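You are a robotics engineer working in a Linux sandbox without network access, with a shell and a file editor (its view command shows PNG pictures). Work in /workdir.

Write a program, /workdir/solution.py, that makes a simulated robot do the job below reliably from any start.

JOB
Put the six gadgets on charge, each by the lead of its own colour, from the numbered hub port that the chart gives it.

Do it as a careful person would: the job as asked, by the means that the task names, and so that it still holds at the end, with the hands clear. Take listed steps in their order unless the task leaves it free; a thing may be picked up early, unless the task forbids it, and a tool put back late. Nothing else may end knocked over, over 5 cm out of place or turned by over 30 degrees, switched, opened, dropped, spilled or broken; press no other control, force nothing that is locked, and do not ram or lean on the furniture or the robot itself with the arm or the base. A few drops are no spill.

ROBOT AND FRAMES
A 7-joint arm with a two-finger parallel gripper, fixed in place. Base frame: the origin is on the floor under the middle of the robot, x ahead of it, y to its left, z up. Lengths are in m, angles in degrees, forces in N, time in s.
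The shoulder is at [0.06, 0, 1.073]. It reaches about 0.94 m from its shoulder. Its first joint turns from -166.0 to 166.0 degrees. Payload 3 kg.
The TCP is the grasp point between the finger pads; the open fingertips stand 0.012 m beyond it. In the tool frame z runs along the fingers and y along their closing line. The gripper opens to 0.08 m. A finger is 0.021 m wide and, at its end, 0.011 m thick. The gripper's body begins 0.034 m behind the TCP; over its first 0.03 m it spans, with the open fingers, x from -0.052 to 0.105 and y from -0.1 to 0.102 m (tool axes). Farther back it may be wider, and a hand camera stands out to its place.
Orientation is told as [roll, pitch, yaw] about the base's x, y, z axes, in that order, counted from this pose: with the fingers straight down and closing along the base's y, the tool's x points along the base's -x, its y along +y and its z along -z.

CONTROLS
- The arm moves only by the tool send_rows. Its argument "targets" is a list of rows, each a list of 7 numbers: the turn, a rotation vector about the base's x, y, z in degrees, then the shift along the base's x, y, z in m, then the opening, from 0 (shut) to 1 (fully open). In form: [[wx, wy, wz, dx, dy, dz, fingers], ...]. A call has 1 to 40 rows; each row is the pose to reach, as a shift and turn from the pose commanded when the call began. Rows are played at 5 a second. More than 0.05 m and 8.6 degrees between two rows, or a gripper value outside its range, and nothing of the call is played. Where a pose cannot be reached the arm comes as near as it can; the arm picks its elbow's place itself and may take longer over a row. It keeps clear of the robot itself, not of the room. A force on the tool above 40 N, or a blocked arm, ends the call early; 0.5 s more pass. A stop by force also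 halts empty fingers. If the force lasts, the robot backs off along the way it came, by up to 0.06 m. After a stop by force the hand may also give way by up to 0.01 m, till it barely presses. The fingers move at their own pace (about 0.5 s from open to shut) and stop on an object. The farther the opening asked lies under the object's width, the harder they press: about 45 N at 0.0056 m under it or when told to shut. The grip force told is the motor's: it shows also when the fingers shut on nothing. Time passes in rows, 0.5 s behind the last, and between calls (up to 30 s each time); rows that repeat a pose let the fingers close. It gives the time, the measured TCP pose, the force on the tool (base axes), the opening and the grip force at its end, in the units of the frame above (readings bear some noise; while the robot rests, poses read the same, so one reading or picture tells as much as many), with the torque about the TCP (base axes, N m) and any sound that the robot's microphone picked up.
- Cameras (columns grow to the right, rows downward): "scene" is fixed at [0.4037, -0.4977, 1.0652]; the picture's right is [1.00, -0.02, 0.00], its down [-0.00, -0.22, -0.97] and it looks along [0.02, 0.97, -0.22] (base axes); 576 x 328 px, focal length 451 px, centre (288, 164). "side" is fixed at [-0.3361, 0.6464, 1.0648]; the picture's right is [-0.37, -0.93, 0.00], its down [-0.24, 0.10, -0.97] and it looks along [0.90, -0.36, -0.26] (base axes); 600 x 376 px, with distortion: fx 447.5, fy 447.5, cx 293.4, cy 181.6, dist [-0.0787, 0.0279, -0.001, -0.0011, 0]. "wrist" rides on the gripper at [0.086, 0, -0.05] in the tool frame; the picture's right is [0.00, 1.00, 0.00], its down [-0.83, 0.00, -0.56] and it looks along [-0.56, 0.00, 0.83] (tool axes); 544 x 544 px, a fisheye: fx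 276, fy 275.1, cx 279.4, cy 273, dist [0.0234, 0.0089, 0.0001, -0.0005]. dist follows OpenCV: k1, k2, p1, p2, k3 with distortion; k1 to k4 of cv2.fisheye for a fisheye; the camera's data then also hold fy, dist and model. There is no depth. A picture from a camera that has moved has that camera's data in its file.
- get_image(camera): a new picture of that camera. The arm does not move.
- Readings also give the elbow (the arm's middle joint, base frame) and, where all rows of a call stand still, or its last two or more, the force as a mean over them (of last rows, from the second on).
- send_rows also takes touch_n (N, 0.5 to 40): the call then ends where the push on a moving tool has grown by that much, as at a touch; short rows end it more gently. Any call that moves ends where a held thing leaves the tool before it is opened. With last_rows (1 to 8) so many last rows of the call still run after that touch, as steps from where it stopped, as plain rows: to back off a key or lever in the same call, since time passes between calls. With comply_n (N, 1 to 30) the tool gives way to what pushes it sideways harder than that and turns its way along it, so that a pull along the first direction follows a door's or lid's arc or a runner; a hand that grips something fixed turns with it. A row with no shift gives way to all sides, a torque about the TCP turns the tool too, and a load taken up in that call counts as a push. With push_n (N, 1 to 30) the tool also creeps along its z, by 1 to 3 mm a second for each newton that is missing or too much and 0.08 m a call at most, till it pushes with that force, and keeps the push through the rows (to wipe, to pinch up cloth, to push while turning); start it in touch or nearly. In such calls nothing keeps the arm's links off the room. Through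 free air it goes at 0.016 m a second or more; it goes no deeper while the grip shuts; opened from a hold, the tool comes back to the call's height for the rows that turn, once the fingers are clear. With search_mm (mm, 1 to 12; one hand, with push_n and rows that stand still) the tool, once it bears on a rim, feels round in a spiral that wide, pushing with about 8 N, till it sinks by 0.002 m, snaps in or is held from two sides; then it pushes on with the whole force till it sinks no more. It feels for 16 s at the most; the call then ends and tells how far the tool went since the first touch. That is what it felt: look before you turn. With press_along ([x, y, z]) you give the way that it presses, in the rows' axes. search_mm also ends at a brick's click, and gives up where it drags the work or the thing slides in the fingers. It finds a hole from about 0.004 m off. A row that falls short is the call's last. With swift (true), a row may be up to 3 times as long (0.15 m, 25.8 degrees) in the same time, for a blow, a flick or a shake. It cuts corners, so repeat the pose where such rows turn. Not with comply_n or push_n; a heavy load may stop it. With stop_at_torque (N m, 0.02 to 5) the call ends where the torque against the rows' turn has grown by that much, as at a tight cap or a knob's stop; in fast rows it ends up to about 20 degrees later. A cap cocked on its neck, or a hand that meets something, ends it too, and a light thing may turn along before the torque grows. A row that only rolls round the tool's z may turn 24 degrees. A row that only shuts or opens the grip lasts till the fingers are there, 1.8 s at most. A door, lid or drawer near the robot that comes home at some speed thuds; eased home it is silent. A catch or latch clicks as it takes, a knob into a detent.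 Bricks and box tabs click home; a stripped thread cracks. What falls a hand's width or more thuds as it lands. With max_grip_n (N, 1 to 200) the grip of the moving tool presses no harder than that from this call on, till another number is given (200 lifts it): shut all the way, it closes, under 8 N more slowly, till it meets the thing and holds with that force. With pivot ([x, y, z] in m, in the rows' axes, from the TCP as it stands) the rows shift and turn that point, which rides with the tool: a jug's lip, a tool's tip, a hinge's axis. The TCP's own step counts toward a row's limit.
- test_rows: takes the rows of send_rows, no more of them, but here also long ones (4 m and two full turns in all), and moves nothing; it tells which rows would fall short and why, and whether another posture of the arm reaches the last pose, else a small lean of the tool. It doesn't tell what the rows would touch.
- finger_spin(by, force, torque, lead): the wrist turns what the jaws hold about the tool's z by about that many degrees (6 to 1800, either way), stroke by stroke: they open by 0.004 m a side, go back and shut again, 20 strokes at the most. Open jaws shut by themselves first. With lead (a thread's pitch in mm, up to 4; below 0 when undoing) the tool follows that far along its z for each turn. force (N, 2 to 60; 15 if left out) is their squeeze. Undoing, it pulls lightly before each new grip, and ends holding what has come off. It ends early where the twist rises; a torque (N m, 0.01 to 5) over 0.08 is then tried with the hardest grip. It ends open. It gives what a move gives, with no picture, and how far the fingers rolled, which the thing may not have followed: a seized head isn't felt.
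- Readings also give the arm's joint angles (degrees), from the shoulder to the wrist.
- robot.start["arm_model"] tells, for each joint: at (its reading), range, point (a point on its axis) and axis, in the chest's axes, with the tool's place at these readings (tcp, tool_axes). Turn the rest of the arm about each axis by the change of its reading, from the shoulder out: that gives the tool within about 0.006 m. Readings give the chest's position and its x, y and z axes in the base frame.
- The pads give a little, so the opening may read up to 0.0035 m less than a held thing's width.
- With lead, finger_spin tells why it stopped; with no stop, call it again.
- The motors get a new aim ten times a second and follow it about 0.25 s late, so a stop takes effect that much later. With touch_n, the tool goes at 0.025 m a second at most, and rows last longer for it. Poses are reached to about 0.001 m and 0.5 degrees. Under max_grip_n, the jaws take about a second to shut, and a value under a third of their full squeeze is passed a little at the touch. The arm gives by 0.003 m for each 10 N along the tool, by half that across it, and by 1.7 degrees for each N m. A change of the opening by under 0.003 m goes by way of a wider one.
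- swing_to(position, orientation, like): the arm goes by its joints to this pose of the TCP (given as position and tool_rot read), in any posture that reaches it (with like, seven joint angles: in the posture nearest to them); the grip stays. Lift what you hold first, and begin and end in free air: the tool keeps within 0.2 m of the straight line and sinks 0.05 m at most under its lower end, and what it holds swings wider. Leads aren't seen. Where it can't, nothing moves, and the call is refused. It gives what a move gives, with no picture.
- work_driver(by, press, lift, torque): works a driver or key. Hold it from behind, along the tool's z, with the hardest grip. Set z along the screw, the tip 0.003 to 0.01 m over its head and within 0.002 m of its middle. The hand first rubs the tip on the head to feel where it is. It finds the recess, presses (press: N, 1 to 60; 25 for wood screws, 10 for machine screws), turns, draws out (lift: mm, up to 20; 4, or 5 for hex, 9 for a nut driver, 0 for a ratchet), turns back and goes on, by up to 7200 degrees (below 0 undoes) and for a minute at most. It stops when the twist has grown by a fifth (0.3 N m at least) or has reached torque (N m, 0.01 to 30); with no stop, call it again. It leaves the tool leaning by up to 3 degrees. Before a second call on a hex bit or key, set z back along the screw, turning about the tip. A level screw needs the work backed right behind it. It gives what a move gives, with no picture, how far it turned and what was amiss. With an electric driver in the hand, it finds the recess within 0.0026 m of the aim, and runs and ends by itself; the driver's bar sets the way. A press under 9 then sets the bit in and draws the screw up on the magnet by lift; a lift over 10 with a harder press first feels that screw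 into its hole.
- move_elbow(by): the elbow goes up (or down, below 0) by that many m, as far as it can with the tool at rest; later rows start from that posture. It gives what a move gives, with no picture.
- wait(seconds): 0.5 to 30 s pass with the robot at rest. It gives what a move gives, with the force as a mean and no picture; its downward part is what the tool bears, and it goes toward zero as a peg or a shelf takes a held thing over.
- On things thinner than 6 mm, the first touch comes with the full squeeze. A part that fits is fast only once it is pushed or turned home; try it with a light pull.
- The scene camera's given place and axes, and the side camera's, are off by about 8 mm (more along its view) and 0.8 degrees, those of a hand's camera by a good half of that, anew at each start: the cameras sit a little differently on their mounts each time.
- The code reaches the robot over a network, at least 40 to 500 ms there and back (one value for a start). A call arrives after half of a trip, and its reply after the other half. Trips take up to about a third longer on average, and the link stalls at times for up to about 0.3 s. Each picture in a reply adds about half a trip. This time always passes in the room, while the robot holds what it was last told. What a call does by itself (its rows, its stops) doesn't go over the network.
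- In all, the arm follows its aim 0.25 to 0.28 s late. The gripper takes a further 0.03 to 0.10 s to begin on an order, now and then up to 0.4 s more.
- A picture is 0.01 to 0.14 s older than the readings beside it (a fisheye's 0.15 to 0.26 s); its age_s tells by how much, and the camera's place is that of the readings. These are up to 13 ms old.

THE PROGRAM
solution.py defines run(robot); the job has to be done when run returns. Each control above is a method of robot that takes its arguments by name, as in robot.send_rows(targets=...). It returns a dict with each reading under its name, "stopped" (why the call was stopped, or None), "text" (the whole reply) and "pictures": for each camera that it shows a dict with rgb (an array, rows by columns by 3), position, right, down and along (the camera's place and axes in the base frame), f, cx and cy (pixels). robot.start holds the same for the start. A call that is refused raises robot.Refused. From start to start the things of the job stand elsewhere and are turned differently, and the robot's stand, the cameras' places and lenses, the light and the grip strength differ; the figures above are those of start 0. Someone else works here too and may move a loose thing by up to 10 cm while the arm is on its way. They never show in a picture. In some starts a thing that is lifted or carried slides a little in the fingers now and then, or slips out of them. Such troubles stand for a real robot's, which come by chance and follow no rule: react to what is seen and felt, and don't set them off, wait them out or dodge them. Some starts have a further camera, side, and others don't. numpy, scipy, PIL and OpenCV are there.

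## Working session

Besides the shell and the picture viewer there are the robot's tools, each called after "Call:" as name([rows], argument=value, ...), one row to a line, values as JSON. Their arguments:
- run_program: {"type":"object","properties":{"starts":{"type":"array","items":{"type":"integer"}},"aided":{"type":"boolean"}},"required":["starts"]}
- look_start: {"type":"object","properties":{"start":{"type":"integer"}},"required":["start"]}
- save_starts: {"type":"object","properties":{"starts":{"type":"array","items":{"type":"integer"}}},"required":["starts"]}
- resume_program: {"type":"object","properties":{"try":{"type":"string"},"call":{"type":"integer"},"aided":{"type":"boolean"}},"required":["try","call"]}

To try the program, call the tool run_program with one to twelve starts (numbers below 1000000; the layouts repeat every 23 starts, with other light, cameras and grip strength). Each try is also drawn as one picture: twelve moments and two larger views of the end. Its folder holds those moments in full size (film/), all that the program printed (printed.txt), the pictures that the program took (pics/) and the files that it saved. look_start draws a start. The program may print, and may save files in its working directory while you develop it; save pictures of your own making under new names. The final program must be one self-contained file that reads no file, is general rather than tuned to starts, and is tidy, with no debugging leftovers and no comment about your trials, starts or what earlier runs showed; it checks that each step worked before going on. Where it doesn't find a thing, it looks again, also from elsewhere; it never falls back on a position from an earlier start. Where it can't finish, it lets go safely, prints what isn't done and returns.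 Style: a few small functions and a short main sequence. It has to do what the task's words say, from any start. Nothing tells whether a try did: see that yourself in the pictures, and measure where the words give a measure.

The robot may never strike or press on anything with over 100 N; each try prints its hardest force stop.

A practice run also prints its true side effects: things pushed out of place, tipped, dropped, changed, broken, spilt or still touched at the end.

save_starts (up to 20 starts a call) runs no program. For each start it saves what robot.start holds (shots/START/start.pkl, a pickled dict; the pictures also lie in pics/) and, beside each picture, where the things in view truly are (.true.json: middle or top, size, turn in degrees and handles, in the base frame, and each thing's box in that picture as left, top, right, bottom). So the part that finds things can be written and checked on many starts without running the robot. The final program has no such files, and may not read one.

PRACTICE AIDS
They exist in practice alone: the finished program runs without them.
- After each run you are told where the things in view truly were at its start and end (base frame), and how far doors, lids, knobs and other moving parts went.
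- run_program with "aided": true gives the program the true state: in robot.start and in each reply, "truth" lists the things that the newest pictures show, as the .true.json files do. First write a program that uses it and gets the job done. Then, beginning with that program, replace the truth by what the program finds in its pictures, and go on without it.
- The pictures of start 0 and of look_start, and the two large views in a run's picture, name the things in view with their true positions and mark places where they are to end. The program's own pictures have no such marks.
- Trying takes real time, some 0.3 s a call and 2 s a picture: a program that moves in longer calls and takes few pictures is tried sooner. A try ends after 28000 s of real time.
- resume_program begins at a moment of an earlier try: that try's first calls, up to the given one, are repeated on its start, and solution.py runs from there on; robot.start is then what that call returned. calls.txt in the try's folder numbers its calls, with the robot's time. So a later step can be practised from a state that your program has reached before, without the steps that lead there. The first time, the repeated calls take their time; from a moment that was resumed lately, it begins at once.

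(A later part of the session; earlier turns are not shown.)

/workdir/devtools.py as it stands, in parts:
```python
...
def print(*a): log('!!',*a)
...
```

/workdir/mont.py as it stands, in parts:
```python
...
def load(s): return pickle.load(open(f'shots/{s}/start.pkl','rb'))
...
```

Call:
run_program(starts=[101,102,103,104,105,106,107,108,109,110,111,112], aided=true)

```text
start 101: the program ran to its end; ended at 873 s after 527 calls; force stops 0; side effects: none; picture: runs/026_start101/film.png
truly, at the start (base frame, m): charging lead middle [0.499, 0.236, 0.742]; hub plug middle [0.554, 0.33, 0.744], turned -44.0 degrees; gadget plug middle [0.59, 0.293, 0.744], turned -44.0 degrees; charging lead middle [0.25, 0.509, 0.742]; hub plug middle [0.321, 0.595, 0.744], turned -48.0 degrees; gadget plug middle [0.346, 0.55, 0.744], turned -49.0 degrees; charging lead middle [0.653, 0.13, 0.742]; hub plug middle [0.727, 0.209, 0.744], turned -57.0 degrees; gadget plug middle [0.755, 0.165, 0.744], turned -57.0 degrees; charging lead middle [0.301, 0.435, 0.742]; hub plug middle [0.38, 0.508, 0.744], turned -59.0 degrees; gadget plug middle [0.405, 0.463, 0.744], turned -62.0 degrees; charging lead middle [0.418, 0.326, 0.742]; hub plug middle [0.457, 0.427, 0.744], turned -35.0 degrees; gadget plug middle [0.499, 0.397, 0.744], turned -35.0 degrees; charging lead middle [0.551, 0.117, 0.742]
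truly, at the end (base frame, m): charging lead middle [0.512, 0.571, 0.883]; hub plug middle [0.53, 0.495, 0.778], turned 134.0 degrees; gadget plug middle [0.454, 0.662, 0.857], turned -45.0 degrees; charging lead middle [0.5, 0.618, 0.87]; hub plug middle [0.488, 0.538, 0.778], turned 136.0 degrees; gadget plug middle [0.528, 0.589, 0.901], turned 134.0 degrees; charging lead middle [0.655, 0.482, 0.87]; hub plug middle [0.615, 0.41, 0.778], turned 135.0 degrees; gadget plug middle [0.603, 0.515, 0.836], turned -46.0 degrees; charging lead middle [0.612, 0.496, 0.868]; hub plug middle [0.573, 0.452, 0.778], turned 135.0 degrees; gadget plug middle [0.677, 0.44, 0.856], turned 135.0 degrees; charging lead middle [0.73, 0.384, 0.873]; hub plug middle [0.7, 0.325, 0.778], turned 135.0 degrees; gadget plug middle [0.751, 0.366, 0.851], turned -43.0 degrees; charging lead middle [0.75, 0.334, 0.88]

start 102: the program ran to its end; ended at 1144 s after 531 calls; force stops 0; side effects: none; picture: runs/026_start102/film.png
truly, at the start (base frame, m): charging lead middle [0.607, 0.146, 0.742]; hub plug middle [0.61, 0.254, 0.744], turned -16.0 degrees; gadget plug middle [0.66, 0.239, 0.744], turned -16.0 degrees; charging lead middle [0.362, 0.472, 0.742]; hub plug middle [0.407, 0.57, 0.744], turned -39.0 degrees; gadget plug middle [0.447, 0.537, 0.744], turned -39.0 degrees; charging lead middle [0.696, 0.052, 0.744]; hub plug middle [0.79, 0.101, 0.745], turned -76.0 degrees; gadget plug middle [0.807, 0.038, 0.744], turned -87.0 degrees; charging lead middle [0.36, 0.383, 0.742]; hub plug middle [0.449, 0.444, 0.744], turned -70.0 degrees; gadget plug middle [0.466, 0.394, 0.744], turned -70.0 degrees; charging lead middle [0.495, 0.241, 0.742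]; hub plug middle [0.518, 0.347, 0.744], turned -26.0 degrees; gadget plug middle [0.564, 0.324, 0.744], turned -26.0 degrees; charging lead middle [0.689, 0.085, 0.743]
truly, at the end (base frame, m): charging lead middle [0.581, 0.492, 0.885]; hub plug middle [0.601, 0.424, 0.778], turned 134.0 degrees; gadget plug middle [0.525, 0.592, 0.856], turned -45.0 degrees; charging lead middle [0.587, 0.549, 0.874]; hub plug middle [0.559, 0.466, 0.778], turned 135.0 degrees; gadget plug middle [0.599, 0.518, 0.901], turned 135.0 degrees; charging lead middle [0.654, 0.426, 0.821]; hub plug middle [0.686, 0.339, 0.777], turned 136.0 degrees; gadget plug middle [0.674, 0.444, 0.836], turned 136.0 degrees; charging lead middle [0.685, 0.422, 0.872]; hub plug middle [0.644, 0.382, 0.778], turned 135.0 degrees; gadget plug middle [0.748, 0.37, 0.856], turned 135.0 degrees; charging lead middle [0.777, 0.292, 0.886]; hub plug middle [0.771, 0.254, 0.778], turned 135.0 degrees; gadget plug middle [0.822, 0.295, 0.851], turned -45.0 degrees; charging lead middle [0.806, 0.249, 0.887]

start 103: the program ran to its end; ended at 918 s after 535 calls; force stops 0; side effects: none; picture: runs/026_start103/film.png
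truly, at the start (base frame, m): charging lead middle [0.57, 0.268, 0.742]; hub plug middle [0.627, 0.36, 0.744], turned -46.0 degrees; gadget plug middle [0.663, 0.323, 0.744], turned -46.0 degrees; charging lead middle [0.369, 0.531, 0.742]; hub plug middle [0.404, 0.631, 0.744], turned -40.0 degrees; gadget plug middle [0.45, 0.605, 0.744], turned -34.0 degrees; charging lead middle [0.748, 0.032, 0.742]; hub plug middle [0.739, 0.14, 0.744], turned -9.0 degrees; gadget plug middle [0.79, 0.131, 0.744], turned -9.0 degrees; charging lead middle [0.372, 0.481, 0.744]; hub plug middle [0.465, 0.533, 0.744], turned -72.0 degrees; gadget plug middle [0.475, 0.5, 0.744], turned -69.0 degrees; charging lead middle [0.443, 0.327, 0.742]; hub plug middle [0.521, 0.402, 0.744], turned -60.0 degrees; gadget plug middle [0.546, 0.356, 0.744], turned -60.0 degrees; charging lead middle [0.635, 0.129, 0.742]
truly, at the end (base frame, m): charging lead middle [0.59, 0.572, 0.887]; hub plug middle [0.601, 0.495, 0.778], turned 134.0 degrees; gadget plug middle [0.525, 0.662, 0.856], turned -46.0 degrees; charging lead middle [0.567, 0.537, 0.869]; hub plug middle [0.558, 0.537, 0.778], turned 136.0 degrees; gadget plug middle [0.599, 0.589, 0.901], turned 136.0 degrees; charging lead middle [0.724, 0.48, 0.866]; hub plug middle [0.686, 0.41, 0.778], turned 135.0 degrees; gadget plug middle [0.673, 0.514, 0.836], turned -46.0 degrees; charging lead middle [0.654, 0.439, 0.842]; hub plug middle [0.643, 0.453, 0.778], turned 136.0 degrees; gadget plug middle [0.747, 0.441, 0.858], turned 137.0 degrees; charging lead middle [0.767, 0.389, 0.851]; hub plug middle [0.771, 0.325, 0.778], turned 135.0 degrees; gadget plug middle [0.822, 0.366, 0.851], turned 135.0 degrees; charging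 lead middle [0.805, 0.317, 0.887]

start 104: the program ran to its end; ended at 1191 s after 722 calls; force stops 0; side effects: none; picture: runs/026_start104/film.png
truly, at the start (base frame, m): charging lead middle [0.487, 0.211, 0.742]; hub plug middle [0.551, 0.299, 0.744], turned -50.0 degrees; gadget plug middle [0.584, 0.259, 0.744], turned -50.0 degrees; charging lead middle [0.321, 0.358, 0.742]; hub plug middle [0.321, 0.467, 0.744], turned -14.0 degrees; gadget plug middle [0.372, 0.453, 0.744], turned -14.0 degrees; charging lead middle [0.678, 0.01, 0.742]; hub plug middle [0.681, 0.118, 0.744], turned -16.0 degrees; gadget plug middle [0.73, 0.104, 0.744], turned -15.0 degrees; charging lead middle [0.406, 0.346, 0.742]; hub plug middle [0.45, 0.452, 0.744], turned -32.0 degrees; gadget plug middle [0.487, 0.406, 0.744], turned -33.0 degrees; charging lead middle [0.442, 0.27, 0.742]; hub plug middle [0.496, 0.359, 0.744], turned -43.0 degrees; gadget plug middle [0.533, 0.332, 0.744], turned -49.0 degrees; charging lead middle [0.639, 0.137, 0.742]
truly, at the end (base frame, m): charging lead middle [0.539, 0.532, 0.888]; hub plug middle [0.565, 0.46, 0.778], turned 134.0 degrees; gadget plug middle [0.49, 0.628, 0.856], turned -45.0 degrees; charging lead middle [0.488, 0.609, 0.855]; hub plug middle [0.48, 0.559, 0.748], turned -21.0 degrees; gadget plug middle [0.564, 0.553, 0.901], turned -46.0 degrees; charging lead middle [0.667, 0.389, 0.832]; hub plug middle [0.651, 0.375, 0.778], turned 134.0 degrees; gadget plug middle [0.638, 0.479, 0.836], turned -45.0 degrees; charging lead middle [0.677, 0.444, 0.887]; hub plug middle [0.608, 0.417, 0.778], turned 135.0 degrees; gadget plug middle [0.712, 0.404, 0.856], turned -45.0 degrees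; charging lead middle [0.803, 0.276, 0.856]; hub plug middle [0.735, 0.29, 0.778], turned 135.0 degrees; gadget plug middle [0.787, 0.33, 0.851], turned -46.0 degrees; charging lead middle [0.767, 0.302, 0.846]

start 105: the program ran to its end; ended at 892 s after 476 calls; force stops 0; side effects: none; picture: runs/026_start105/film.png
truly, at the start (base frame, m): charging lead middle [0.415, 0.253, 0.742]; hub plug middle [0.49, 0.331, 0.744], turned -58.0 degrees; gadget plug middle [0.517, 0.286, 0.744], turned -58.0 degrees; charging lead middle [0.199, 0.41, 0.743]; hub plug middle [0.224, 0.522, 0.744], turned -23.0 degrees; gadget plug middle [0.254, 0.49, 0.744], turned -16.0 degrees; charging lead middle [0.51, 0.14, 0.742]; hub plug middle [0.61, 0.181, 0.744], turned -81.0 degrees; gadget plug middle [0.617, 0.13, 0.744], turned -81.0 degrees; charging lead middle [0.237, 0.365, 0.743]; hub plug middle [0.303, 0.443, 0.744], turned -57.0 degrees; gadget plug middle [0.339, 0.411, 0.744], turned -53.0 degrees; charging lead middle [0.36, 0.299, 0.742]; hub plug middle [0.414, 0.393, 0.744], turned -45.0 degrees; gadget plug middle [0.451, 0.356, 0.744], turned -45.0 degrees; charging lead middle [0.432, 0.141, 0.743]
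truly, at the end (base frame, m): charging lead middle [0.417, 0.609, 0.849]; hub plug middle [0.46, 0.495, 0.777], turned 135.0 degrees; gadget plug middle [0.383, 0.663, 0.856], turned 135.0 degrees; charging lead middle [0.444, 0.621, 0.866]; hub plug middle [0.417, 0.537, 0.778], turned 135.0 degrees; gadget plug middle [0.458, 0.588, 0.901], turned 135.0 degrees; charging lead middle [0.514, 0.494, 0.827]; hub plug middle [0.545, 0.41, 0.778], turned 136.0 degrees; gadget plug middle [0.531, 0.516, 0.837], turned 136.0 degrees; charging lead middle [0.56, 0.497, 0.853]; hub plug middle [0.502, 0.452, 0.778], turned 136.0 degrees; gadget plug middle [0.606, 0.44, 0.856], turned 135.0 degrees; charging lead middle [0.65, 0.329, 0.819]; hub plug middle [0.629, 0.325, 0.778], turned 136.0 degrees; gadget plug middle [0.681, 0.365, 0.851], turned 136.0 degrees; charging lead middle [0.652, 0.3, 0.885]

start 106: the program ran to its end; ended at 1235 s after 741 calls; force stops 0; side effects: none; picture: runs/026_start106/film.png
truly, at the start (base frame, m): charging lead middle [0.506, 0.199, 0.742]; hub plug middle [0.551, 0.297, 0.744], turned -39.0 degrees; gadget plug middle [0.592, 0.264, 0.744], turned -39.0 degrees; charging lead middle [0.27, 0.422, 0.743]; hub plug middle [0.337, 0.514, 0.744], turned -44.0 degrees; gadget plug middle [0.351, 0.476, 0.744], turned -36.0 degrees; charging lead middle [0.576, -0.032, 0.741]; hub plug middle [0.616, 0.068, 0.744], turned -36.0 degrees; gadget plug middle [0.658, 0.037, 0.744], turned -36.0 degrees; charging lead middle [0.318, 0.383, 0.743]; hub plug middle [0.407, 0.445, 0.744], turned -68.0 degrees; gadget plug middle [0.425, 0.396, 0.744], turned -69.0 degrees; charging lead middle [0.397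, 0.233, 0.742]; hub plug middle [0.433, 0.335, 0.744], turned -33.0 degrees; gadget plug middle [0.476, 0.306, 0.744], turned -33.0 degrees; charging lead middle [0.438, 0.097, 0.74]
truly, at the end (base frame, m): charging lead middle [0.504, 0.491, 0.89]; hub plug middle [0.53, 0.424, 0.778], turned 134.0 degrees; gadget plug middle [0.454, 0.592, 0.856], turned -45.0 degrees; charging lead middle [0.512, 0.549, 0.874]; hub plug middle [0.488, 0.466, 0.778], turned 135.0 degrees; gadget plug middle [0.529, 0.518, 0.901], turned 135.0 degrees; charging lead middle [0.653, 0.413, 0.857]; hub plug middle [0.616, 0.34, 0.778], turned 135.0 degrees; gadget plug middle [0.603, 0.443, 0.836], turned -45.0 degrees; charging lead middle [0.615, 0.375, 0.835]; hub plug middle [0.572, 0.382, 0.778], turned 135.0 degrees; gadget plug middle [0.678, 0.369, 0.856], turned -44.0 degrees; charging lead middle [0.715, 0.301, 0.885]; hub plug middle [0.7, 0.255, 0.778], turned 135.0 degrees; gadget plug middle [0.752, 0.295, 0.851], turned -45.0 degrees; charging lead middle [0.748, 0.258, 0.878]

start 107: the program ran to its end; ended at 907 s after 472 calls; force stops 0; side effects: none; picture: runs/026_start107/film.png
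truly, at the start (base frame, m): charging lead middle [0.447, 0.232, 0.742]; hub plug middle [0.496, 0.329, 0.744], turned -41.0 degrees; gadget plug middle [0.535, 0.295, 0.744], turned -41.0 degrees; charging lead middle [0.214, 0.378, 0.741]; hub plug middle [0.256, 0.475, 0.744], turned -38.0 degrees; gadget plug middle [0.285, 0.457, 0.744], turned -30.0 degrees; charging lead middle [0.668, 0.155, 0.742]; hub plug middle [0.744, 0.232, 0.744], turned -59.0 degrees; gadget plug middle [0.771, 0.187, 0.744], turned -59.0 degrees; charging lead middle [0.301, 0.395, 0.742]; hub plug middle [0.384, 0.464, 0.744], turned -63.0 degrees; gadget plug middle [0.406, 0.417, 0.744], turned -64.0 degrees; charging lead middle [0.388, 0.355, 0.742]; hub plug middle [0.453, 0.444, 0.744], turned -55.0 degrees; gadget plug middle [0.482, 0.401, 0.744], turned -55.0 degrees; charging lead middle [0.555, 0.197, 0.742]
truly, at the end (base frame, m): charging lead middle [0.508, 0.569, 0.881]; hub plug middle [0.53, 0.495, 0.778], turned 135.0 degrees; gadget plug middle [0.455, 0.663, 0.857], turned -45.0 degrees; charging lead middle [0.502, 0.618, 0.869]; hub plug middle [0.488, 0.537, 0.778], turned 136.0 degrees; gadget plug middle [0.529, 0.589, 0.901], turned 136.0 degrees; charging lead middle [0.649, 0.487, 0.865]; hub plug middle [0.615, 0.41, 0.778], turned 135.0 degrees; gadget plug middle [0.603, 0.514, 0.836], turned -45.0 degrees; charging lead middle [0.611, 0.496, 0.867]; hub plug middle [0.573, 0.453, 0.778], turned 135.0 degrees; gadget plug middle [0.677, 0.44, 0.856], turned 136.0 degrees; charging lead middle [0.721, 0.328, 0.819]; hub plug middle [0.699, 0.325, 0.778], turned 135.0 degrees; gadget plug middle [0.751, 0.366, 0.851], turned 135.0 degrees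; charging lead middle [0.73, 0.307, 0.891]

start 108: the program ran to its end; ended at 1127 s after 616 calls; force stops 0; side effects: none; picture: runs/026_start108/film.png
truly, at the start (base frame, m): charging lead middle [0.495, 0.228, 0.742]; hub plug middle [0.534, 0.329, 0.744], turned -35.0 degrees; gadget plug middle [0.577, 0.298, 0.744], turned -35.0 degrees; charging lead middle [0.226, 0.559, 0.742]; hub plug middle [0.324, 0.607, 0.744], turned -78.0 degrees; gadget plug middle [0.334, 0.556, 0.744], turned -78.0 degrees; charging lead middle [0.688, 0.163, 0.742]; hub plug middle [0.752, 0.251, 0.744], turned -50.0 degrees; gadget plug middle [0.784, 0.21, 0.744], turned -51.0 degrees; charging lead middle [0.34, 0.322, 0.743]; hub plug middle [0.38, 0.428, 0.744], turned -33.0 degrees; gadget plug middle [0.412, 0.391, 0.744], turned -24.0 degrees; charging lead middle [0.416, 0.317, 0.744]; hub plug middle [0.478, 0.404, 0.744], turned -50.0 degrees; gadget plug middle [0.514, 0.365, 0.744], turned -52.0 degrees; charging lead middle [0.61, 0.173, 0.742]
truly, at the end (base frame, m): charging lead middle [0.511, 0.576, 0.88]; hub plug middle [0.53, 0.495, 0.777], turned 134.0 degrees; gadget plug middle [0.455, 0.664, 0.856], turned 134.0 degrees; charging lead middle [0.501, 0.618, 0.87]; hub plug middle [0.488, 0.538, 0.778], turned 135.0 degrees; gadget plug middle [0.53, 0.59, 0.901], turned 135.0 degrees; charging lead middle [0.655, 0.46, 0.871]; hub plug middle [0.615, 0.41, 0.778], turned 135.0 degrees; gadget plug middle [0.603, 0.515, 0.836], turned -45.0 degrees; charging lead middle [0.609, 0.416, 0.837]; hub plug middle [0.573, 0.453, 0.778], turned -43.0 degrees; gadget plug middle [0.678, 0.44, 0.857], turned 138.0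 degrees; charging lead middle [0.716, 0.322, 0.821]; hub plug middle [0.699, 0.325, 0.778], turned 135.0 degrees; gadget plug middle [0.752, 0.365, 0.851], turned 136.0 degrees; charging lead middle [0.731, 0.315, 0.9]

start 109: the program ran to its end; ended at 864 s after 537 calls; force stops 0; side effects: none; picture: runs/026_start109/film.png
truly, at the start (base frame, m): charging lead middle [0.481, 0.173, 0.742]; hub plug middle [0.531, 0.269, 0.744], turned -41.0 degrees; gadget plug middle [0.569, 0.234, 0.744], turned -41.0 degrees; charging lead middle [0.2, 0.397, 0.742]; hub plug middle [0.294, 0.451, 0.744], turned -74.0 degrees; gadget plug middle [0.308, 0.401, 0.744], turned -74.0 degrees; charging lead middle [0.611, -0.013, 0.742]; hub plug middle [0.664, 0.084, 0.744], turned -40.0 degrees; gadget plug middle [0.697, 0.045, 0.744], turned -45.0 degrees; charging lead middle [0.379, 0.299, 0.742]; hub plug middle [0.402, 0.405, 0.744], turned -26.0 degrees; gadget plug middle [0.448, 0.382, 0.744], turned -26.0 degrees; charging lead middle [0.441, 0.235, 0.742]; hub plug middle [0.473, 0.338, 0.744], turned -31.0 degrees; gadget plug middle [0.517, 0.311, 0.744], turned -31.0 degrees; charging lead middle [0.576, 0.097, 0.742]
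truly, at the end (base frame, m): charging lead middle [0.516, 0.504, 0.88]; hub plug middle [0.53, 0.424, 0.778], turned 134.0 degrees; gadget plug middle [0.454, 0.592, 0.856], turned -45.0 degrees; charging lead middle [0.501, 0.547, 0.871]; hub plug middle [0.488, 0.467, 0.777], turned 135.0 degrees; gadget plug middle [0.529, 0.518, 0.901], turned 135.0 degrees; charging lead middle [0.604, 0.353, 0.852]; hub plug middle [0.615, 0.339, 0.778], turned 135.0 degrees; gadget plug middle [0.602, 0.444, 0.836], turned -45.0 degrees; charging lead middle [0.618, 0.389, 0.88]; hub plug middle [0.573, 0.382, 0.778], turned 135.0 degrees; gadget plug middle [0.677, 0.369, 0.856], turned -44.0 degrees; charging lead middle [0.715, 0.306, 0.885]; hub plug middle [0.7, 0.254, 0.778], turned 135.0 degrees; gadget plug middle [0.751, 0.295, 0.851], turned -45.0 degrees; charging lead middle [0.748, 0.261, 0.88]

start 110: the program ran to its end; ended at 958 s after 516 calls; force stops 0; side effects: none; picture: runs/026_start110/film.png
truly, at the start (base frame, m): charging lead middle [0.427, 0.194, 0.742]; hub plug middle [0.504, 0.272, 0.744], turned -58.0 degrees; gadget plug middle [0.528, 0.225, 0.744], turned -59.0 degrees; charging lead middle [0.197, 0.447, 0.742]; hub plug middle [0.298, 0.487, 0.744], turned -82.0 degrees; gadget plug middle [0.304, 0.435, 0.744], turned -82.0 degrees; charging lead middle [0.583, 0.026, 0.743]; hub plug middle [0.656, 0.107, 0.744], turned -56.0 degrees; gadget plug middle [0.684, 0.063, 0.744], turned -56.0 degrees; charging lead middle [0.354, 0.247, 0.743]; hub plug middle [0.372, 0.355, 0.744], turned -22.0 degrees; gadget plug middle [0.42, 0.331, 0.744], turned -26.0 degrees; charging lead middle [0.401,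 0.297, 0.742]; hub plug middle [0.462, 0.386, 0.744], turned -48.0 degrees; gadget plug middle [0.497, 0.347, 0.744], turned -47.0 degrees; charging lead middle [0.623, 0.086, 0.742]
truly, at the end (base frame, m): charging lead middle [0.491, 0.538, 0.853]; hub plug middle [0.53, 0.424, 0.778], turned 136.0 degrees; gadget plug middle [0.454, 0.592, 0.856], turned 135.0 degrees; charging lead middle [0.503, 0.549, 0.864]; hub plug middle [0.488, 0.467, 0.778], turned 136.0 degrees; gadget plug middle [0.529, 0.518, 0.901], turned 135.0 degrees; charging lead middle [0.614, 0.35, 0.85]; hub plug middle [0.615, 0.339, 0.778], turned 135.0 degrees; gadget plug middle [0.602, 0.444, 0.836], turned -46.0 degrees; charging lead middle [0.606, 0.358, 0.899]; hub plug middle [0.572, 0.382, 0.778], turned 134.0 degrees; gadget plug middle [0.676, 0.369, 0.856], turned -45.0 degrees; charging lead middle [0.715, 0.255, 0.82]; hub plug middle [0.7, 0.254, 0.778], turned 136.0 degrees; gadget plug middle [0.751, 0.294, 0.851], turned 135.0 degrees; charging lead middle [0.725, 0.236, 0.887]

start 111: the program ran to its end; ended at 2026 s after 1230 calls; force stops 1, the hardest at 40 N; side effects: none; picture: runs/026_start111/film.png
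truly, at the start (base frame, m): charging lead middle [0.524, 0.253, 0.742]; hub plug middle [0.566, 0.353, 0.744], turned -36.0 degrees; gadget plug middle [0.607, 0.322, 0.744], turned -36.0 degrees; charging lead middle [0.359, 0.569, 0.742]; hub plug middle [0.367, 0.671, 0.744], turned -9.0 degrees; gadget plug middle [0.418, 0.662, 0.744], turned -9.0 degrees; charging lead middle [0.719, 0.171, 0.742]; hub plug middle [0.78, 0.262, 0.744], turned -48.0 degrees; gadget plug middle [0.814, 0.222, 0.744], turned -48.0 degrees; charging lead middle [0.318, 0.451, 0.742]; hub plug middle [0.393, 0.529, 0.744], turned -58.0 degrees; gadget plug middle [0.42, 0.485, 0.744], turned -58.0 degrees; charging lead middle [0.477, 0.321, 0.742]; hub plug middle [0.49, 0.429, 0.744], turned -21.0 degrees; gadget plug middle [0.538, 0.41, 0.744], turned -21.0 degrees; charging lead middle [0.57, 0.15, 0.742]
truly, at the end (base frame, m): charging lead middle [0.51, 0.607, 0.827]; hub plug middle [0.566, 0.53, 0.778], turned 135.0 degrees; gadget plug middle [0.49, 0.698, 0.856], turned -46.0 degrees; charging lead middle [0.526, 0.329, 0.747]; hub plug middle [0.383, 0.403, 0.749], turned -163.0 degrees; gadget plug middle [0.658, 0.274, 0.748], turned -59.0 degrees; charging lead middle [0.62, 0.487, 0.811]; hub plug middle [0.649, 0.445, 0.778], turned 135.0 degrees; gadget plug middle [0.638, 0.549, 0.836], turned -46.0 degrees; charging lead middle [0.696, 0.47, 0.826]; hub plug middle [0.608, 0.488, 0.778], turned 135.0 degrees; gadget plug middle [0.713, 0.476, 0.856], turned -44.0 degrees; charging lead middle [0.813, 0.373, 0.852]; hub plug middle [0.735, 0.36, 0.778], turned 134.0 degrees; gadget plug middle [0.787, 0.401, 0.851], turned -45.0 degrees; charging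 lead middle [0.792, 0.372, 0.86]

start 112: the program ran to its end; ended at 931 s after 569 calls; force stops 0; side effects: none; picture: runs/026_start112/film.png
truly, at the start (base frame, m): charging lead middle [0.546, 0.118, 0.742]; hub plug middle [0.589, 0.217, 0.744], turned -37.0 degrees; gadget plug middle [0.63, 0.185, 0.744], turned -37.0 degrees; charging lead middle [0.323, 0.438, 0.742]; hub plug middle [0.404, 0.509, 0.744], turned -62.0 degrees; gadget plug middle [0.428, 0.463, 0.744], turned -62.0 degrees; charging lead middle [0.607, -0.052, 0.742]; hub plug middle [0.666, 0.038, 0.744], turned -47.0 degrees; gadget plug middle [0.701, 0.0, 0.744], turned -47.0 degrees; charging lead middle [0.383, 0.216, 0.742]; hub plug middle [0.397, 0.323, 0.744], turned -21.0 degrees; gadget plug middle [0.445, 0.304, 0.744], turned -21.0 degrees; charging lead middle [0.478, 0.227, 0.742]; hub plug middle [0.542, 0.315, 0.744], turned -50.0 degrees; gadget plug middle [0.575, 0.275, 0.744], turned -50.0 degrees; charging lead middle [0.591, 0.063, 0.742]
truly, at the end (base frame, m): charging lead middle [0.539, 0.451, 0.886]; hub plug middle [0.566, 0.389, 0.778], turned 134.0 degrees; gadget plug middle [0.489, 0.557, 0.856], turned -44.0 degrees; charging lead middle [0.537, 0.512, 0.87]; hub plug middle [0.523, 0.431, 0.778], turned 136.0 degrees; gadget plug middle [0.565, 0.483, 0.901], turned 135.0 degrees; charging lead middle [0.693, 0.331, 0.861]; hub plug middle [0.651, 0.304, 0.778], turned 135.0 degrees; gadget plug middle [0.638, 0.408, 0.836], turned -45.0 degrees; charging lead middle [0.684, 0.305, 0.838]; hub plug middle [0.608, 0.346, 0.778], turned 135.0 degrees; gadget plug middle [0.713, 0.334, 0.856], turned -45.0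 degrees; charging lead middle [0.747, 0.243, 0.826]; hub plug middle [0.735, 0.219, 0.778], turned 135.0 degrees; gadget plug middle [0.786, 0.26, 0.851], turned -45.0 degrees; charging lead middle [0.765, 0.205, 0.885]
```

```bash
cd /workdir; python3 lg.py 026_start104 | cut -c1-420; grep -c "" runs/026*/log.txt; grep -h "!!" runs/026*/log.txt | cut -c5- | sort | uniq -c | sort -rn | head -20
```

```text
##### 026_start104
22 blue hub 1 ; (-265,-172) d31 w14 s0.87 h0.7 c0.17 t90 ; L45 ^0.1 w15 ; in 0 0 24 y0 t1 ; push -9.3 snap
54 blue gadget 2 ; (-111,-128) d174 w12 s0.85 h2.2 c0.96 t76 ; down 0 1.4 ; L0 ^3.8 w12 ; spot (-275,-250) d1530.00 ; taut 0.331 1.1, 0.5, 0.9
73 blue gadget 3 ; (-282,-248) d166 w7 s0.84 h2.5 c0.04 t90 ; L0 ^1.5 w069 ; spot (-330,-220) d1410.00 ; taut 0.332 0.6, -0.8, 0.3 ; topple 1
94 blue gadget 4 ; (-339,-210) d123 w11 s0.84 h0.2 c0.08 t90 ; L45 ^0.2 w117 ; in 0 -0 23 y0 t1 ; push -8.2 snap
119 white hub 1 ; (-68,-125) d2 w15 s0.87 h0.1 c0.0 t90 ; L45 skew 6 ^2.0 w15 ; in -1 -0 21 y-1 t5 ; push 0.5 ; search -8.4 snap
152 white gadget 2 ; (172,-142) d174 w5 s0.78 h2.8 c0.45 t90 ; L0 ^2.6 w072 ; spot (250,-250) d-1580.00 ; topple -1
182 white gadget 3 ; (230,-226) d-167 w9 s0.81 h3.4 c0.0 t89 ; L0 ^3.4 w07 ; spot (195,-250) d-1700.00 ; topple 1
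216 white gadget 4 ; (183,-251) d161 w11 s0.83 h1.7 c0.41 t90 ; L45 ^0.8 w113 ; in 0 2 24 y0 t1 ; push -9.1 snap
240 red hub 1 ; (13,-129) d-4 w15 s0.87 h1.2 c0.23 t90 ; L45 ^0.8 w151 ; in 0 -1 21 y0 t8 ; push 1.3 ; search -7.8 snap
275 red gadget 2 ; (-54,-113) d170 w12 s0.86 h2.0 c0.15 t73 ; L0 ^1.4 w118 ; spot (35,-250) d-1530.00
293 red gadget 3 ; (29,-252) d-171 w8 s0.85 h2.3 c0.05 t91 ; L0 ^2.5 w069 ; spot (75,-250) d-1470.00 ; topple 1
313 red gadget 4 ; (63,-250) d-167 w11 s0.84 h0.0 c0.17 t90 ; L45 ^1.0 w119 ; in -2 1 25 y0 t0 ; push -1.5 ; search -7.6 snap ; HEARD pop ; !! blue: its hub plug has come out
354 blue hub 5 ; !! blue: no plug of it shows within reach
378 blue hub 9 ; !! blue: no plug of it shows within reach
402 black hub 1 ; (216,-140) d50 w12 s0.84 h0.0 c0.13 ; L0 ^0.7 w118 ; spot (-210,-160) d900.00 trail
423 black hub 2 ; (101,-176) d-74 w14 s0.89 h0.0 c0.32 ; L45 ^1.7 w151 ; in ; push 0.3 ; search -8.5 snap
455 black gadget 3 ; (49,-133) d-173 w11 s0.85 h0.0 c0.09 ; L0 ^1.7 w127 ; spot (-35,-250) d1530.00
473 black gadget 4 ; (-36,-251) d153 w13 s0.82 h0.0 c0.07 ; L45 ^0.2 w119 ; in ; push -2.4 ; search -2.8 ; in ; push -2.6 ; search -2.4 ; in ; push -9.2 snap
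508 yellow hub 1 ; (-164,-93) d17 w15 s0.88 h0.0 c0.19 t90 ; down 0 1.3 ; L45 ^3.4 w147 ; in 1 1 24 y-1 t0 ; push -9.5 snap
542 yellow gadget 2 ; (8,-124) d174 w12 s0.85 h3.3 c0.17 t75 ; L0 ^3.8 w117 ; spot (95,-250) d-1530.00
560 yellow gadget 3 ; (75,-252) d179 w12 s0.86 h0.2 c0.17 t90 ; L45 ^0.9 w118 ; in 0 2 23 y0 t3 ; push -7.7 snap
584 green hub 1 ; (272,-156) d22 w15 s0.79 h1.1 c0.39 t90 ; L45 ^2.5 w147 ; in 1 1 23 y-1 t0 ; push -8.3 snap
615 green gadget 2 ; (66,-129) d165 w7 s0.86 h2.4 c0.06 t81 ; L0 ^1.9 w071 ; spot (155,-250) d-1530.00 ; taut 0.31 0.1, 1.1, -0.1 ; topple -1
635 green gadget 3 ; (148,-243) d-173 w11 s0.85 h0.0 c0.2 t90 ; L45 ^1.1 w117 ; in 1 1 24 y0 t1 ; push -8.5 snap
658 blue hub 13 ; !! blue: no plug of it shows within reach
682 blue hub 17 ; !! blue: no plug of it shows within reach ; !! Not done: not plugged in are the blue leads hub plug ; END t 1190.8
runs/026_start101/log.txt:154
runs/026_start102/log.txt:153
runs/026_start103/log.txt:157
runs/026_start104/log.txt:227
runs/026_start105/log.txt:132
runs/026_start106/log.txt:217
runs/026_start107/log.txt:136
runs/026_start108/log.txt:172
runs/026_start109/log.txt:157
runs/026_start110/log.txt:152
runs/026_start111/log.txt:392
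runs/026_start112/log.txt:168
     10 !! All six gadgets are plugged in.
      4 !! blue lead: no plug of it shows within reach
      2 !! yellow lead: the plug does not snap home
      1 !! yellow lead: the plug has slipped in the fingers
      1 !! blue lead: the plug has slipped in the fingers
      1 !! blue lead: the plug does not snap home
      1 !! blue lead: the fingers shut on nothing
      1 !! blue lead: its hub plug has come out
      1 !! Trouble: the arm was stopped (the held thing left the tool; the commanded pose is now the measured one)
      1 !! Not done: not plugged in are the blue lead's hub plug
      1  !! Not done: not plugged in are the blue lead's hub plug, the blue lead's gadget plug
```

```bash
cd /workdir; python3 lg.py 026_start111 | cut -c1-360
```

```text
##### 026_start111
26 blue hub 1 ; (-327,-46) d35 w15 s0.86 h0.0 c0.06 t90 ; L45 ^1.0 w149 ; in 0 1 22 y-1 t1 ; push -1.1 ; search -4.7 ; push -12.5 ; regrip ; STOP send_rows stopped in row 1: the force on the tool passed its limit at 40 N (the readings are from after t ; !! blue: the plug has slipped in the fingers ; spot (-125,-120) d-100.00 ; topple -1
72 blue hub 2 ; (-131,-109) d-63 w15 s0.82 h3.9 c0.41 t73 ; L45 ^1.1 w164 ; spot (-105,-160) d-630.00
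94 blue hub 3 ; (-101,-157) d-75 w15 s0.90 h0.5 c0.16 t90 ; L45 ^-0.1 w167 ; spot (265,-160) d-900.00 trail
119 blue hub 4 ; (261,-163) d-62 w15 s0.89 h1.9 c0.26 t90 ; L45 ^1.0 w17 ; spot (265,-249) d-680.00
141 blue hub 5 ; (254,-241) d-67 w15 s0.90 h0.0 c0.11 t90 ; L45 ^1.1 w167 ; spot (200,-220) d-410.00
164 blue hub 6 ; (204,-216) d-75 w15 s0.90 h2.4 c0.16 t90 ; L45 ^1.0 w167 ; spot (355,-160) d-900.00 trail
190 blue hub 7 ; (356,-161) d-69 w14 s0.89 h5.3 c0.04 t88 ; STOP send_rows stopped in row 1: the held thing left the tool;  ; L45 ^7.0 w002 ; !! blue: the fingers shut on nothing
213 blue hub 8 ; (358,-176) d-70 w15 s0.88 h4.3 c0.02 t87 ; L45 ^0.2 w152 ; in 0 1 26 y1 t9 ; push -4.7 ; search -7 ; in -1 2 29 y1 t21 ; push -7.3 ; in 0 7 28 y1 t22 ; push -7.3 ; !! blue: the plug does not snap home ; spot (-265,-120) d400.00
264 blue hub 9 ; (-155,-127) d-107 w12 s0.86 h0.0 c0.35 t90 ; down 0 4.9 ; down 22 0.1 ; L0 ^1.9 w122 ; spot (-275,-160) d900.00 trail
294 green hub 1 ; (251,-46) d3 w15 s0.85 h2.6 c0.16 t90 ; L45 ^0.7 w15 ; in -0 1 18 y-1 t2 ; push -6.6 snap
327 green gadget 2 ; (113,-145) d-175 w8 s0.86 h3.1 c0.7 t85 ; down 0 3.0 ; L0 ^6.6 w073 ; spot (-100,-249) d1520.00 ; taut 0.338 1.2, 0.7, 0.9 ; topple -1
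347 green gadget 3 ; (-105,-244) d142 w11 s0.86 h0.0 c0.15 t90 ; L45 ^0.4 w117 ; in -0 -0 23 y-0 t1 ; push -8.7 snap
370 black hub 1 ; (135,-174) d12 w15 s0.89 h0.0 c0.25 ; L45 ^1.3 w149 ; in ; push -2.9 ; search -12.2 snap
402 black gadget 2 ; (149,-120) d178 w12 s0.88 h0.0 c0.11 ; L0 ^1.5 w119 ; spot (220,-249) d-1520.00
420 black gadget 3 ; (216,-251) d-171 w8 s0.89 h0.0 c0.03 ; L0 ^2.5 w07 ; spot (270,-220) d-1410.00 ; topple 1
440 black gadget 4 ; (260,-228) d-171 w11 s0.86 h0.0 c0.09 ; L45 ^-0.4 w118 ; in ; push -4.9 snap
465 red hub 1 ; (42,-144) d2 w15 s0.89 h1.8 c0.23 t90 ; down 0 0.9 ; L45 ^3.1 w151 ; in -2 3 21 y-0 t1 ; push -9.3 ; in 0 -1 31 y-0 t1 ; push -13.8 ; push -13.7 ; regrip ; push -13.9 snap
507 red gadget 2 ; (-38,-109) d179 w12 s0.86 h4.6 c0.28 t68 ; down 0 1.6 ; L0 ^6.3 w12 ; spot (65,-249) d-1480.00
525 red gadget 3 ; (59,-252) d-156 w7 s0.85 h3.2 c0.06 t90 ; L0 ^4.3 w07 ; spot (100,-220) d-1390.00 ; topple 1
545 red gadget 4 ; (98,-224) d-156 w7 s0.85 h2.6 c0.02 t90 ; L0 ^2.5 w07 ; spot (130,-190) d-1310.00 ; topple -1
565 red gadget 5 ; (143,-185) d-134 w7 s0.86 h2.1 c0.02 t90 ; L0 ^1.2 w07 ; spot (-210,-249) d1540.00 ; topple 1
586 red gadget 6 ; (-217,-246) d131 w11 s0.86 h1.1 c0.18 t90 ; L45 ^3.2 w069 ; spot (-285,-220) d1380.00 ; topple -1
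609 red gadget 7 ; (-291,-220) d121 w12 s0.86 h0.0 c0.02 t90 ; L45 ^0.9 w118 ; in -0 2 21 y-0 t0 ; push -8.9 snap
633 white hub 1 ; (-72,-130) d21 w15 s0.85 h0.0 c0.12 t90 ; L45 ^0.6 w149 ; in 1 -1 23 y-1 t1 ; push -9.4 snap
663 white gadget 2 ; (193,-123) d178 w11 s0.84 h0.0 c0.08 t90 ; L0 ^1.5 w117 ; spot (280,-249) d-1520.00
681 white gadget 3 ; (262,-253) d180 w12 s0.85 h0.9 c0.23 t92 ; L45 ^-0.6 w116 ; in -0 1 22 y-0 t1 ; push -10.9 snap
705 yellow hub 1 ; (-212,-128) d-13 w15 s0.77 h0.4 c0.61 t90 ; down 0 0.9 ; L0 ^2.0 w151 ; spot (-180,-160) d-190.00
726 yellow hub 2 ; (-180,-158) d-18 w16 s0.79 h8.1 c0.8 t98 ; L0 ^7.7 w149 ; spot (-140,-190) d-250.00
743 yellow hub 3 ; (-140,-184) d-23 w16 s0.88 h0.0 c0.77 t88 ; L45 ^0.6 w156 ; in 0 -0 16 y-1 t1 ; push 2.5 ; search -13.8 ; push -13.8 ; regrip ; !! yellow: the plug has slipped in the fingers
781 yellow hub 4 ; (-83,-165) d-152 w12 s0.86 h0.0 c0.1 t90 ; L0 ^-0.6 w118 ; spot (200,-160) d-900.00 trail
802 yellow hub 5 ; (-126,-120) d32 w15 s0.84 h5.7 c0.0 t69 ; L45 ^-0.4 w15 ; in -0 2 23 y-0 t11 ; push -0.9 ; search -3.3 ; in -0 -1 24 y-0 t17 ; push -3.5 ; search -9 ; push -9.5 ; in -1 7 26 y-0 t21 ; push -4.5 ; search -11.8 ; push -12.2 ; regrip ; !! yellow: the plug does not snap home ; spot (30,-120) d-150.00 ; topple 1
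859 yellow hub 6 ; (30,-113) d-35 w15 s0.87 h2.7 c0.14 t83 ; L45 ^0.8 w15 ; in -2 1 22 y1 t4 ; push -1.1 ; search -10.4 snap
892 yellow gadget 7 ; (-18,-156) d155 w12 s0.85 h1.6 c0.7 t89 ; down 0 4.7 ; down 22 3.7 ; down -22 11.7 ; down 40 1.4 ; L0 ^3.9 w119 ; spot (100,-249) d-1520.00 ; taut 0.304 0.4, 0.5, 0.5
920 yellow gadget 8 ; (95,-242) d-170 w12 s0.86 h0.0 c0.1 t97 ; L45 ^0.3 w118 ; in -1 2 21 y-0 t1 ; push -3.5 ; search -9.6 snap
945 blue hub 10 ; (-43,-211) d138 w8 s0.85 h4.7 c0.07 t90 ; L0 ^3.6 w075 ; spot (-205,-160) d900.00 trail ; topple -1
968 blue hub 11 ; (-189,-183) d52 w10 s0.88 h1.6 c0.03 t90 ; L0 ^1.8 w08 ; spot (-165,-220) d430.00 ; topple 1
991 blue hub 12 ; (-174,-230) d57 w10 s0.89 h1.5 c0.05 t90 ; L0 ^2.2 w076 ; spot (-215,-249) d540.00 ; topple -1
1014 blue hub 13 ; (-204,-241) d45 w9 s0.89 h1.5 c0.02 t90 ; L0 ^2.7 w081 ; spot (195,-160) d-900.00 trail ; topple 1
1038 blue hub 14 ; (181,-144) d-129 w14 s0.87 h3.2 c0.11 t90 ; L45 ^2.5 w083 ; spot (140,-160) d-1220.00 ; topple -1
1060 blue hub 15 ; (149,-158) d-123 w15 s0.87 h4.5 c0.11 t90 ; L45 ^4.7 w079 ; spot (95,-160) d-1120.00 ; topple 1
1082 blue hub 16 ; (97,-170) d-107 w15 s0.83 h4.3 c0.14 t105 ; L45 ^3.9 w075 ; spot (-235,-160) d900.00 trail ; topple -1
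1112 blue hub 17 ; (-235,-169) d53 w12 s0.88 h3.5 c0.01 t90 ; L0 ^1.9 w078 ; spot (-260,-220) d550.00 ; topple 1
1135 blue hub 18 ; (-262,-228) d58 w12 s0.88 h2.8 c0.02 t90 ; L0 ^3.8 w074 ; spot (-305,-249) d550.00 ; topple -1
1159 blue hub 19 ; (-295,-238) d43 w13 s0.88 h2.9 c0.01 t90 ; L0 ^3.0 w156 ; spot (-160,-160) d900.00 trail ; topple 1
1186 blue hub 20 ; (-151,-173) d52 w13 s0.89 h0.0 c0.01 t90 ; L45 ^0.0 w084 ; spot (-115,-220) d420.00 ; topple -1 ; !! Not done: not plugged in are the blue leads hub plug, the blue leads gadget plug ; END t 2025.4
```

```bash
cd /workdir; sed -n 1,24p runs/026_start111/log.txt | cut -c1-220; echo ...; awk '$1>=465 && $1<=507' runs/026_start111/log.txt | cut -c1-200; awk '$1>=743 && $1<=781' runs/026_start111/log.txt | cut -c1-200; sed -n 48,62p runs/026_start111/calls.txt | cut -c1-260; python3 - <<'EOF'
import pickle,glob
for r in sorted(glob.glob('/workdir/runs/026*')):
    f=sorted(glob.glob(r+'/*_above.pkl'))[0]; c=pickle.load(open(f,'rb')); print(r[-3:],c['last']['finger_force'],end='; ')
EOF
```

```text
 22 dz -1.9 front -0.284 {'blue': 0, 'red': 1, 'yellow': 2, 'green': 3, 'black': 4, 'white': 5}
 26 == blue hub 1 t 39.3
 26   see ['(-326,-47) d39 w14 s0.76', '(-284,-16) d37 w10 s0.78']
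 30     pair [['(-327,-46) d35 w15 s0.86'], ['(-327,-45) d35 w15 s0.85']]
 30   plug (-327,-46) d35 w15 s0.86 lift 0.0 clutter 0.06 | [-4.  5. -2.] yaw 36 tilt 90
 39     press (0.0158, 2.3) 1.1 [-1.4, 0.3, 3.1] | [-4.  5. -2.] yaw 36 tilt 90
 40    took lean 45 skew 0 above 1.0 w 0.0149
 50     above [-0.3  0.   6.8]  0.0149 | [ 0.  1. 22.] yaw -1 tilt 1
 51     push [-0.5  0.5 -1.1]  0.0149
 52     search [-0.  -0.6 -4.7]  0.0148
 53     push [ -0.5  -1.7 -12.5]  0.0149
 53    regrip
 54     STOP send_rows stopped in row 1: the force on the tool passed its limit at 40 N (the readings are from after the stop); the commanded pose is now [0.5127, 0.5621, 0.7861] [0.8, 0.5, 0.8]
 57 !! blue lead: the plug has slipped in the fingers
 57    spot (-125,-120) d-10 w0 s0.00 
 65    topple -1
 72 == blue hub 2 t 131.7
 72   see ['(-133,-107) d-63 w15 s0.75', '(-101,-126) d-93 w11 s0.76', '(-145,-119) d-85 w10 s0.43', '(-173,-118) d-109 w6 s0.53']
 76     pair [['(-132,-107) d-63 w15 s0.84'], ['(-130,-106) d-63 w15 s0.83']]
 76   plug (-131,-109) d-63 w15 s0.82 lift 3.9 clutter 0.41 | [ 3.  3. -1.] yaw -63 tilt 73
 84     press (0.0177, 2.3) 1.1 [1.9, -1.4, 4.3] | [ 3.  3. -1.] yaw -63 tilt 73
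 85    took lean 45 skew 0 above 1.1 w 0.0164
 86    spot (-105,-160) d-63 w0 s0.00 
 94 == blue hub 3 t 165.5
...
465 == red hub 1 t 785.2
465   see ['(43,-144) d1 w14 s0.81', '(95,-144) d-1 w11 s0.78']
469     pair [['(43,-144) d1 w15 s0.89'], ['(42,-144) d3 w15 s0.89']]
469   plug (42,-144) d2 w15 s0.89 lift 1.8 clutter 0.23 | [-1.  6. -4.] yaw 2 tilt 90
475     down 0 0.9
478     press (0.0158, 2.0) 3.2 [-1.0, -1.4, 8.4] | [-1.  6. -4.] yaw 2 tilt 90
479    took lean 45 skew 0 above 3.1 w 0.0151
489     above [-1.6 -0.7  7.6]  0.0151 | [-2.  3. 21.] yaw -0 tilt 1
490     push [-1.4  1.2 -9.3]  0.015
493     above [ 0.1 -2.6  7.5]  0.015 | [ 0. -1. 31.] yaw -0 tilt 1
494     push [ -0.4  -2.6 -13.8]  0.015
495     push [ -0.5  -2.6 -13.7]  0.015
495    regrip
499     push [ -0.1  -2.9 -13.9] snap 0.015
507 == red gadget 2 t 851.5
507   see ['(-37,-107) d-179 w11 s0.79']
743 == yellow hub 3 t 1229.9
743   see ['(-140,-185) d-25 w15 s0.70', '(-177,-161) d-1 w11 s0.74']
747     pair [['(-141,-184) d-23 w16 s0.87'], ['(-140,-184) d-23 w16 s0.89']]
747   plug (-140,-184) d-23 w16 s0.88 lift 0.0 clutter 0.77 | [ 1.  5. -2.] yaw -23 tilt 88
755     press (0.019, 2.3) 0.7 [-0.4, -0.6, 0.3] | [-0.  6. -1.] yaw -21 tilt 88
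756    took lean 45 skew 0 above 0.6 w 0.0156
766     above [ 0.3 -0.5  6. ]  0.0154 | [ 0. -0. 16.] yaw -1 tilt 1
767     push [-0.7  0.8  2.5]  0.0155
768     search [ -3.3   0.2 -13.8]  0.0023
769     push [ -2.9  -0.3 -13.8]  0.0023
769    regrip
773 !! yellow lead: the plug has slipped in the fingers
781 == yellow hub 4 t 1296.2
781   see ['(-83,-164) d-153 w12 s0.77']
48 75.8 s swing_to
49 77.0 s send_rows
50 77.3 s get_image
51 79.9 s send_rows
52 97.1 s send_rows
53 98.9 s send_rows
54 100.3 s send_rows
55 101.6 s send_rows
56 107.2 s send_rows
57 108.3 s send_rows
58 112.3 s swing_to
59 113.9 s swing_to
60 116.0 s swing_to
61 117.4 s swing_to
62 118.9 s swing_to
101 27.8; 102 28.4; 103 28.2; 104 29.5; 105 26.8; 106 22.9; 107 22.0; 108 20.6; 109 38.0; 110 38.8; 111 21.2; 112 39.0; 
```

```bash
cd /workdir; awk '$1>=313 && $1<=356' runs/026_start104/log.txt | cut -c1-200; sed -n 322,342p runs/026_start104/calls.txt | tr '\n' ';'; ls runs/026_start104/*.pkl | sed 's/.*\///' | awk -F_ '$1>=310 && $1<=356' | tr '\n' ' '; cat show.py; ls runs/026_start104/film
```

```text
313 == red gadget 4 t 535.6
313   see ['(63,-251) d-167 w11 s0.75']
317     pair [['(63,-250) d-167 w12 s0.84'], ['(63,-250) d-167 w11 s0.85']]
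317   plug (63,-250) d-167 w11 s0.84 lift 0.0 clutter 0.17 | [ 1. -4. -0.] yaw 13 tilt 90
324     press (0.0128, 4.0) 1.1 [-0.2, -0.8, 3.0] | [ 1. -4. -0.] yaw 13 tilt 90
325    took lean 45 skew 0 above 1.0 w 0.0119
330     above [-2.1  0.4  9.3]  0.0118 | [-2.  1. 25.] yaw 0 tilt 0
331     push [-2.3  1.3 -1.5]  0.0119
332     search [ 0.6 -2.1 -7.6] snap 0.0119
334     HEARD pop
342 !! blue lead: its hub plug has come out
354 == blue hub 5 t 604.4
354   see ['(-241,17) d-99 w6 s0.54']
322 549.5 s get_image;323 551.6 s send_rows;324 553.3 s send_rows;325 554.6 s send_rows;326 555.9 s send_rows;327 557.8 s swing_to;328 559.9 s swing_to;329 560.9 s send_rows;330 561.2 s get_image;331 564.4 s send_rows;332 571.2 s send_rows;333 572.3 s send_rows;334 573.7 s send_rows;335 575.4 s swing_to;336 577.6 s swing_to;337 579.0 s swing_to;338 579.4 s get_image;339 581.5 s swing_to;340 581.9 s get_image;341 583.2 s swing_to;342 583.5 s get_image;313_ov.pkl 315_cl.pkl 317_cl.pkl 322_pre.pkl 330_above.pkl 338_insp.pkl 340_insp.pkl 342_insp.pkl 346_insp.pkl 348_insp.pkl 350_insp.pkl 354_ov.pkl 356_cl.pkl import sys,cv2,pickle,numpy as np,glob
def ld(f):
    return pickle.load(open(f,'rb'))
def show(out,files,scale=1,cols=2,crop=None):
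    ims=[]
    for f in files:
        a=ld(f)['rgb'][...,::-1] if f.endswith('.pkl') else cv2.imread(f)
        if crop: a=a[crop[1]:crop[3],crop[0]:crop[2]]
        a=cv2.resize(a,None,fx=scale,fy=scale,interpolation=cv2.INTER_CUBIC)
        cv2.putText(a,f.split('/')[-1][:-4],(5,20),0,0.6,(0,255,255),2); ims.append(a)
    tile(out,ims,cols)
def tile(out,ims,cols):
    h=max(i.shape[0] for i in ims);w=max(i.shape[1] for i in ims)
    rows=-(-len(ims)//cols); M=np.zeros((h*rows,w*min(cols,len(ims)),3),np.uint8)
    for k,i in enumerate(ims): M[k//cols*h:k//cols*h+i.shape[0],k%cols*w:k%cols*w+i.shape[1]]=i
    cv2.imwrite(out,M)
if __name__=='__main__':
    a=sys.argv[1:]
    crop=None
    if a[3].startswith('crop='): crop=[int(x) for x in a.pop(3)[5:].split(',')]
    show(a[0],a[3:],float(a[1]),int(a[2]),crop)
00_0s.png
01_43s.png
02_91s.png
03_136s.png
04_199s.png
05_277s.png
06_421s.png
07_582s.png
08_720s.png
09_848s.png
10_1048s.png
11_1191s.png
```

```bash
cd /workdir; R=runs/026_start104; python3 show.py v/a.png 1 3 $R/313_ov.pkl $R/330_above.pkl $R/346_insp.pkl
```

```text
(no output)
```

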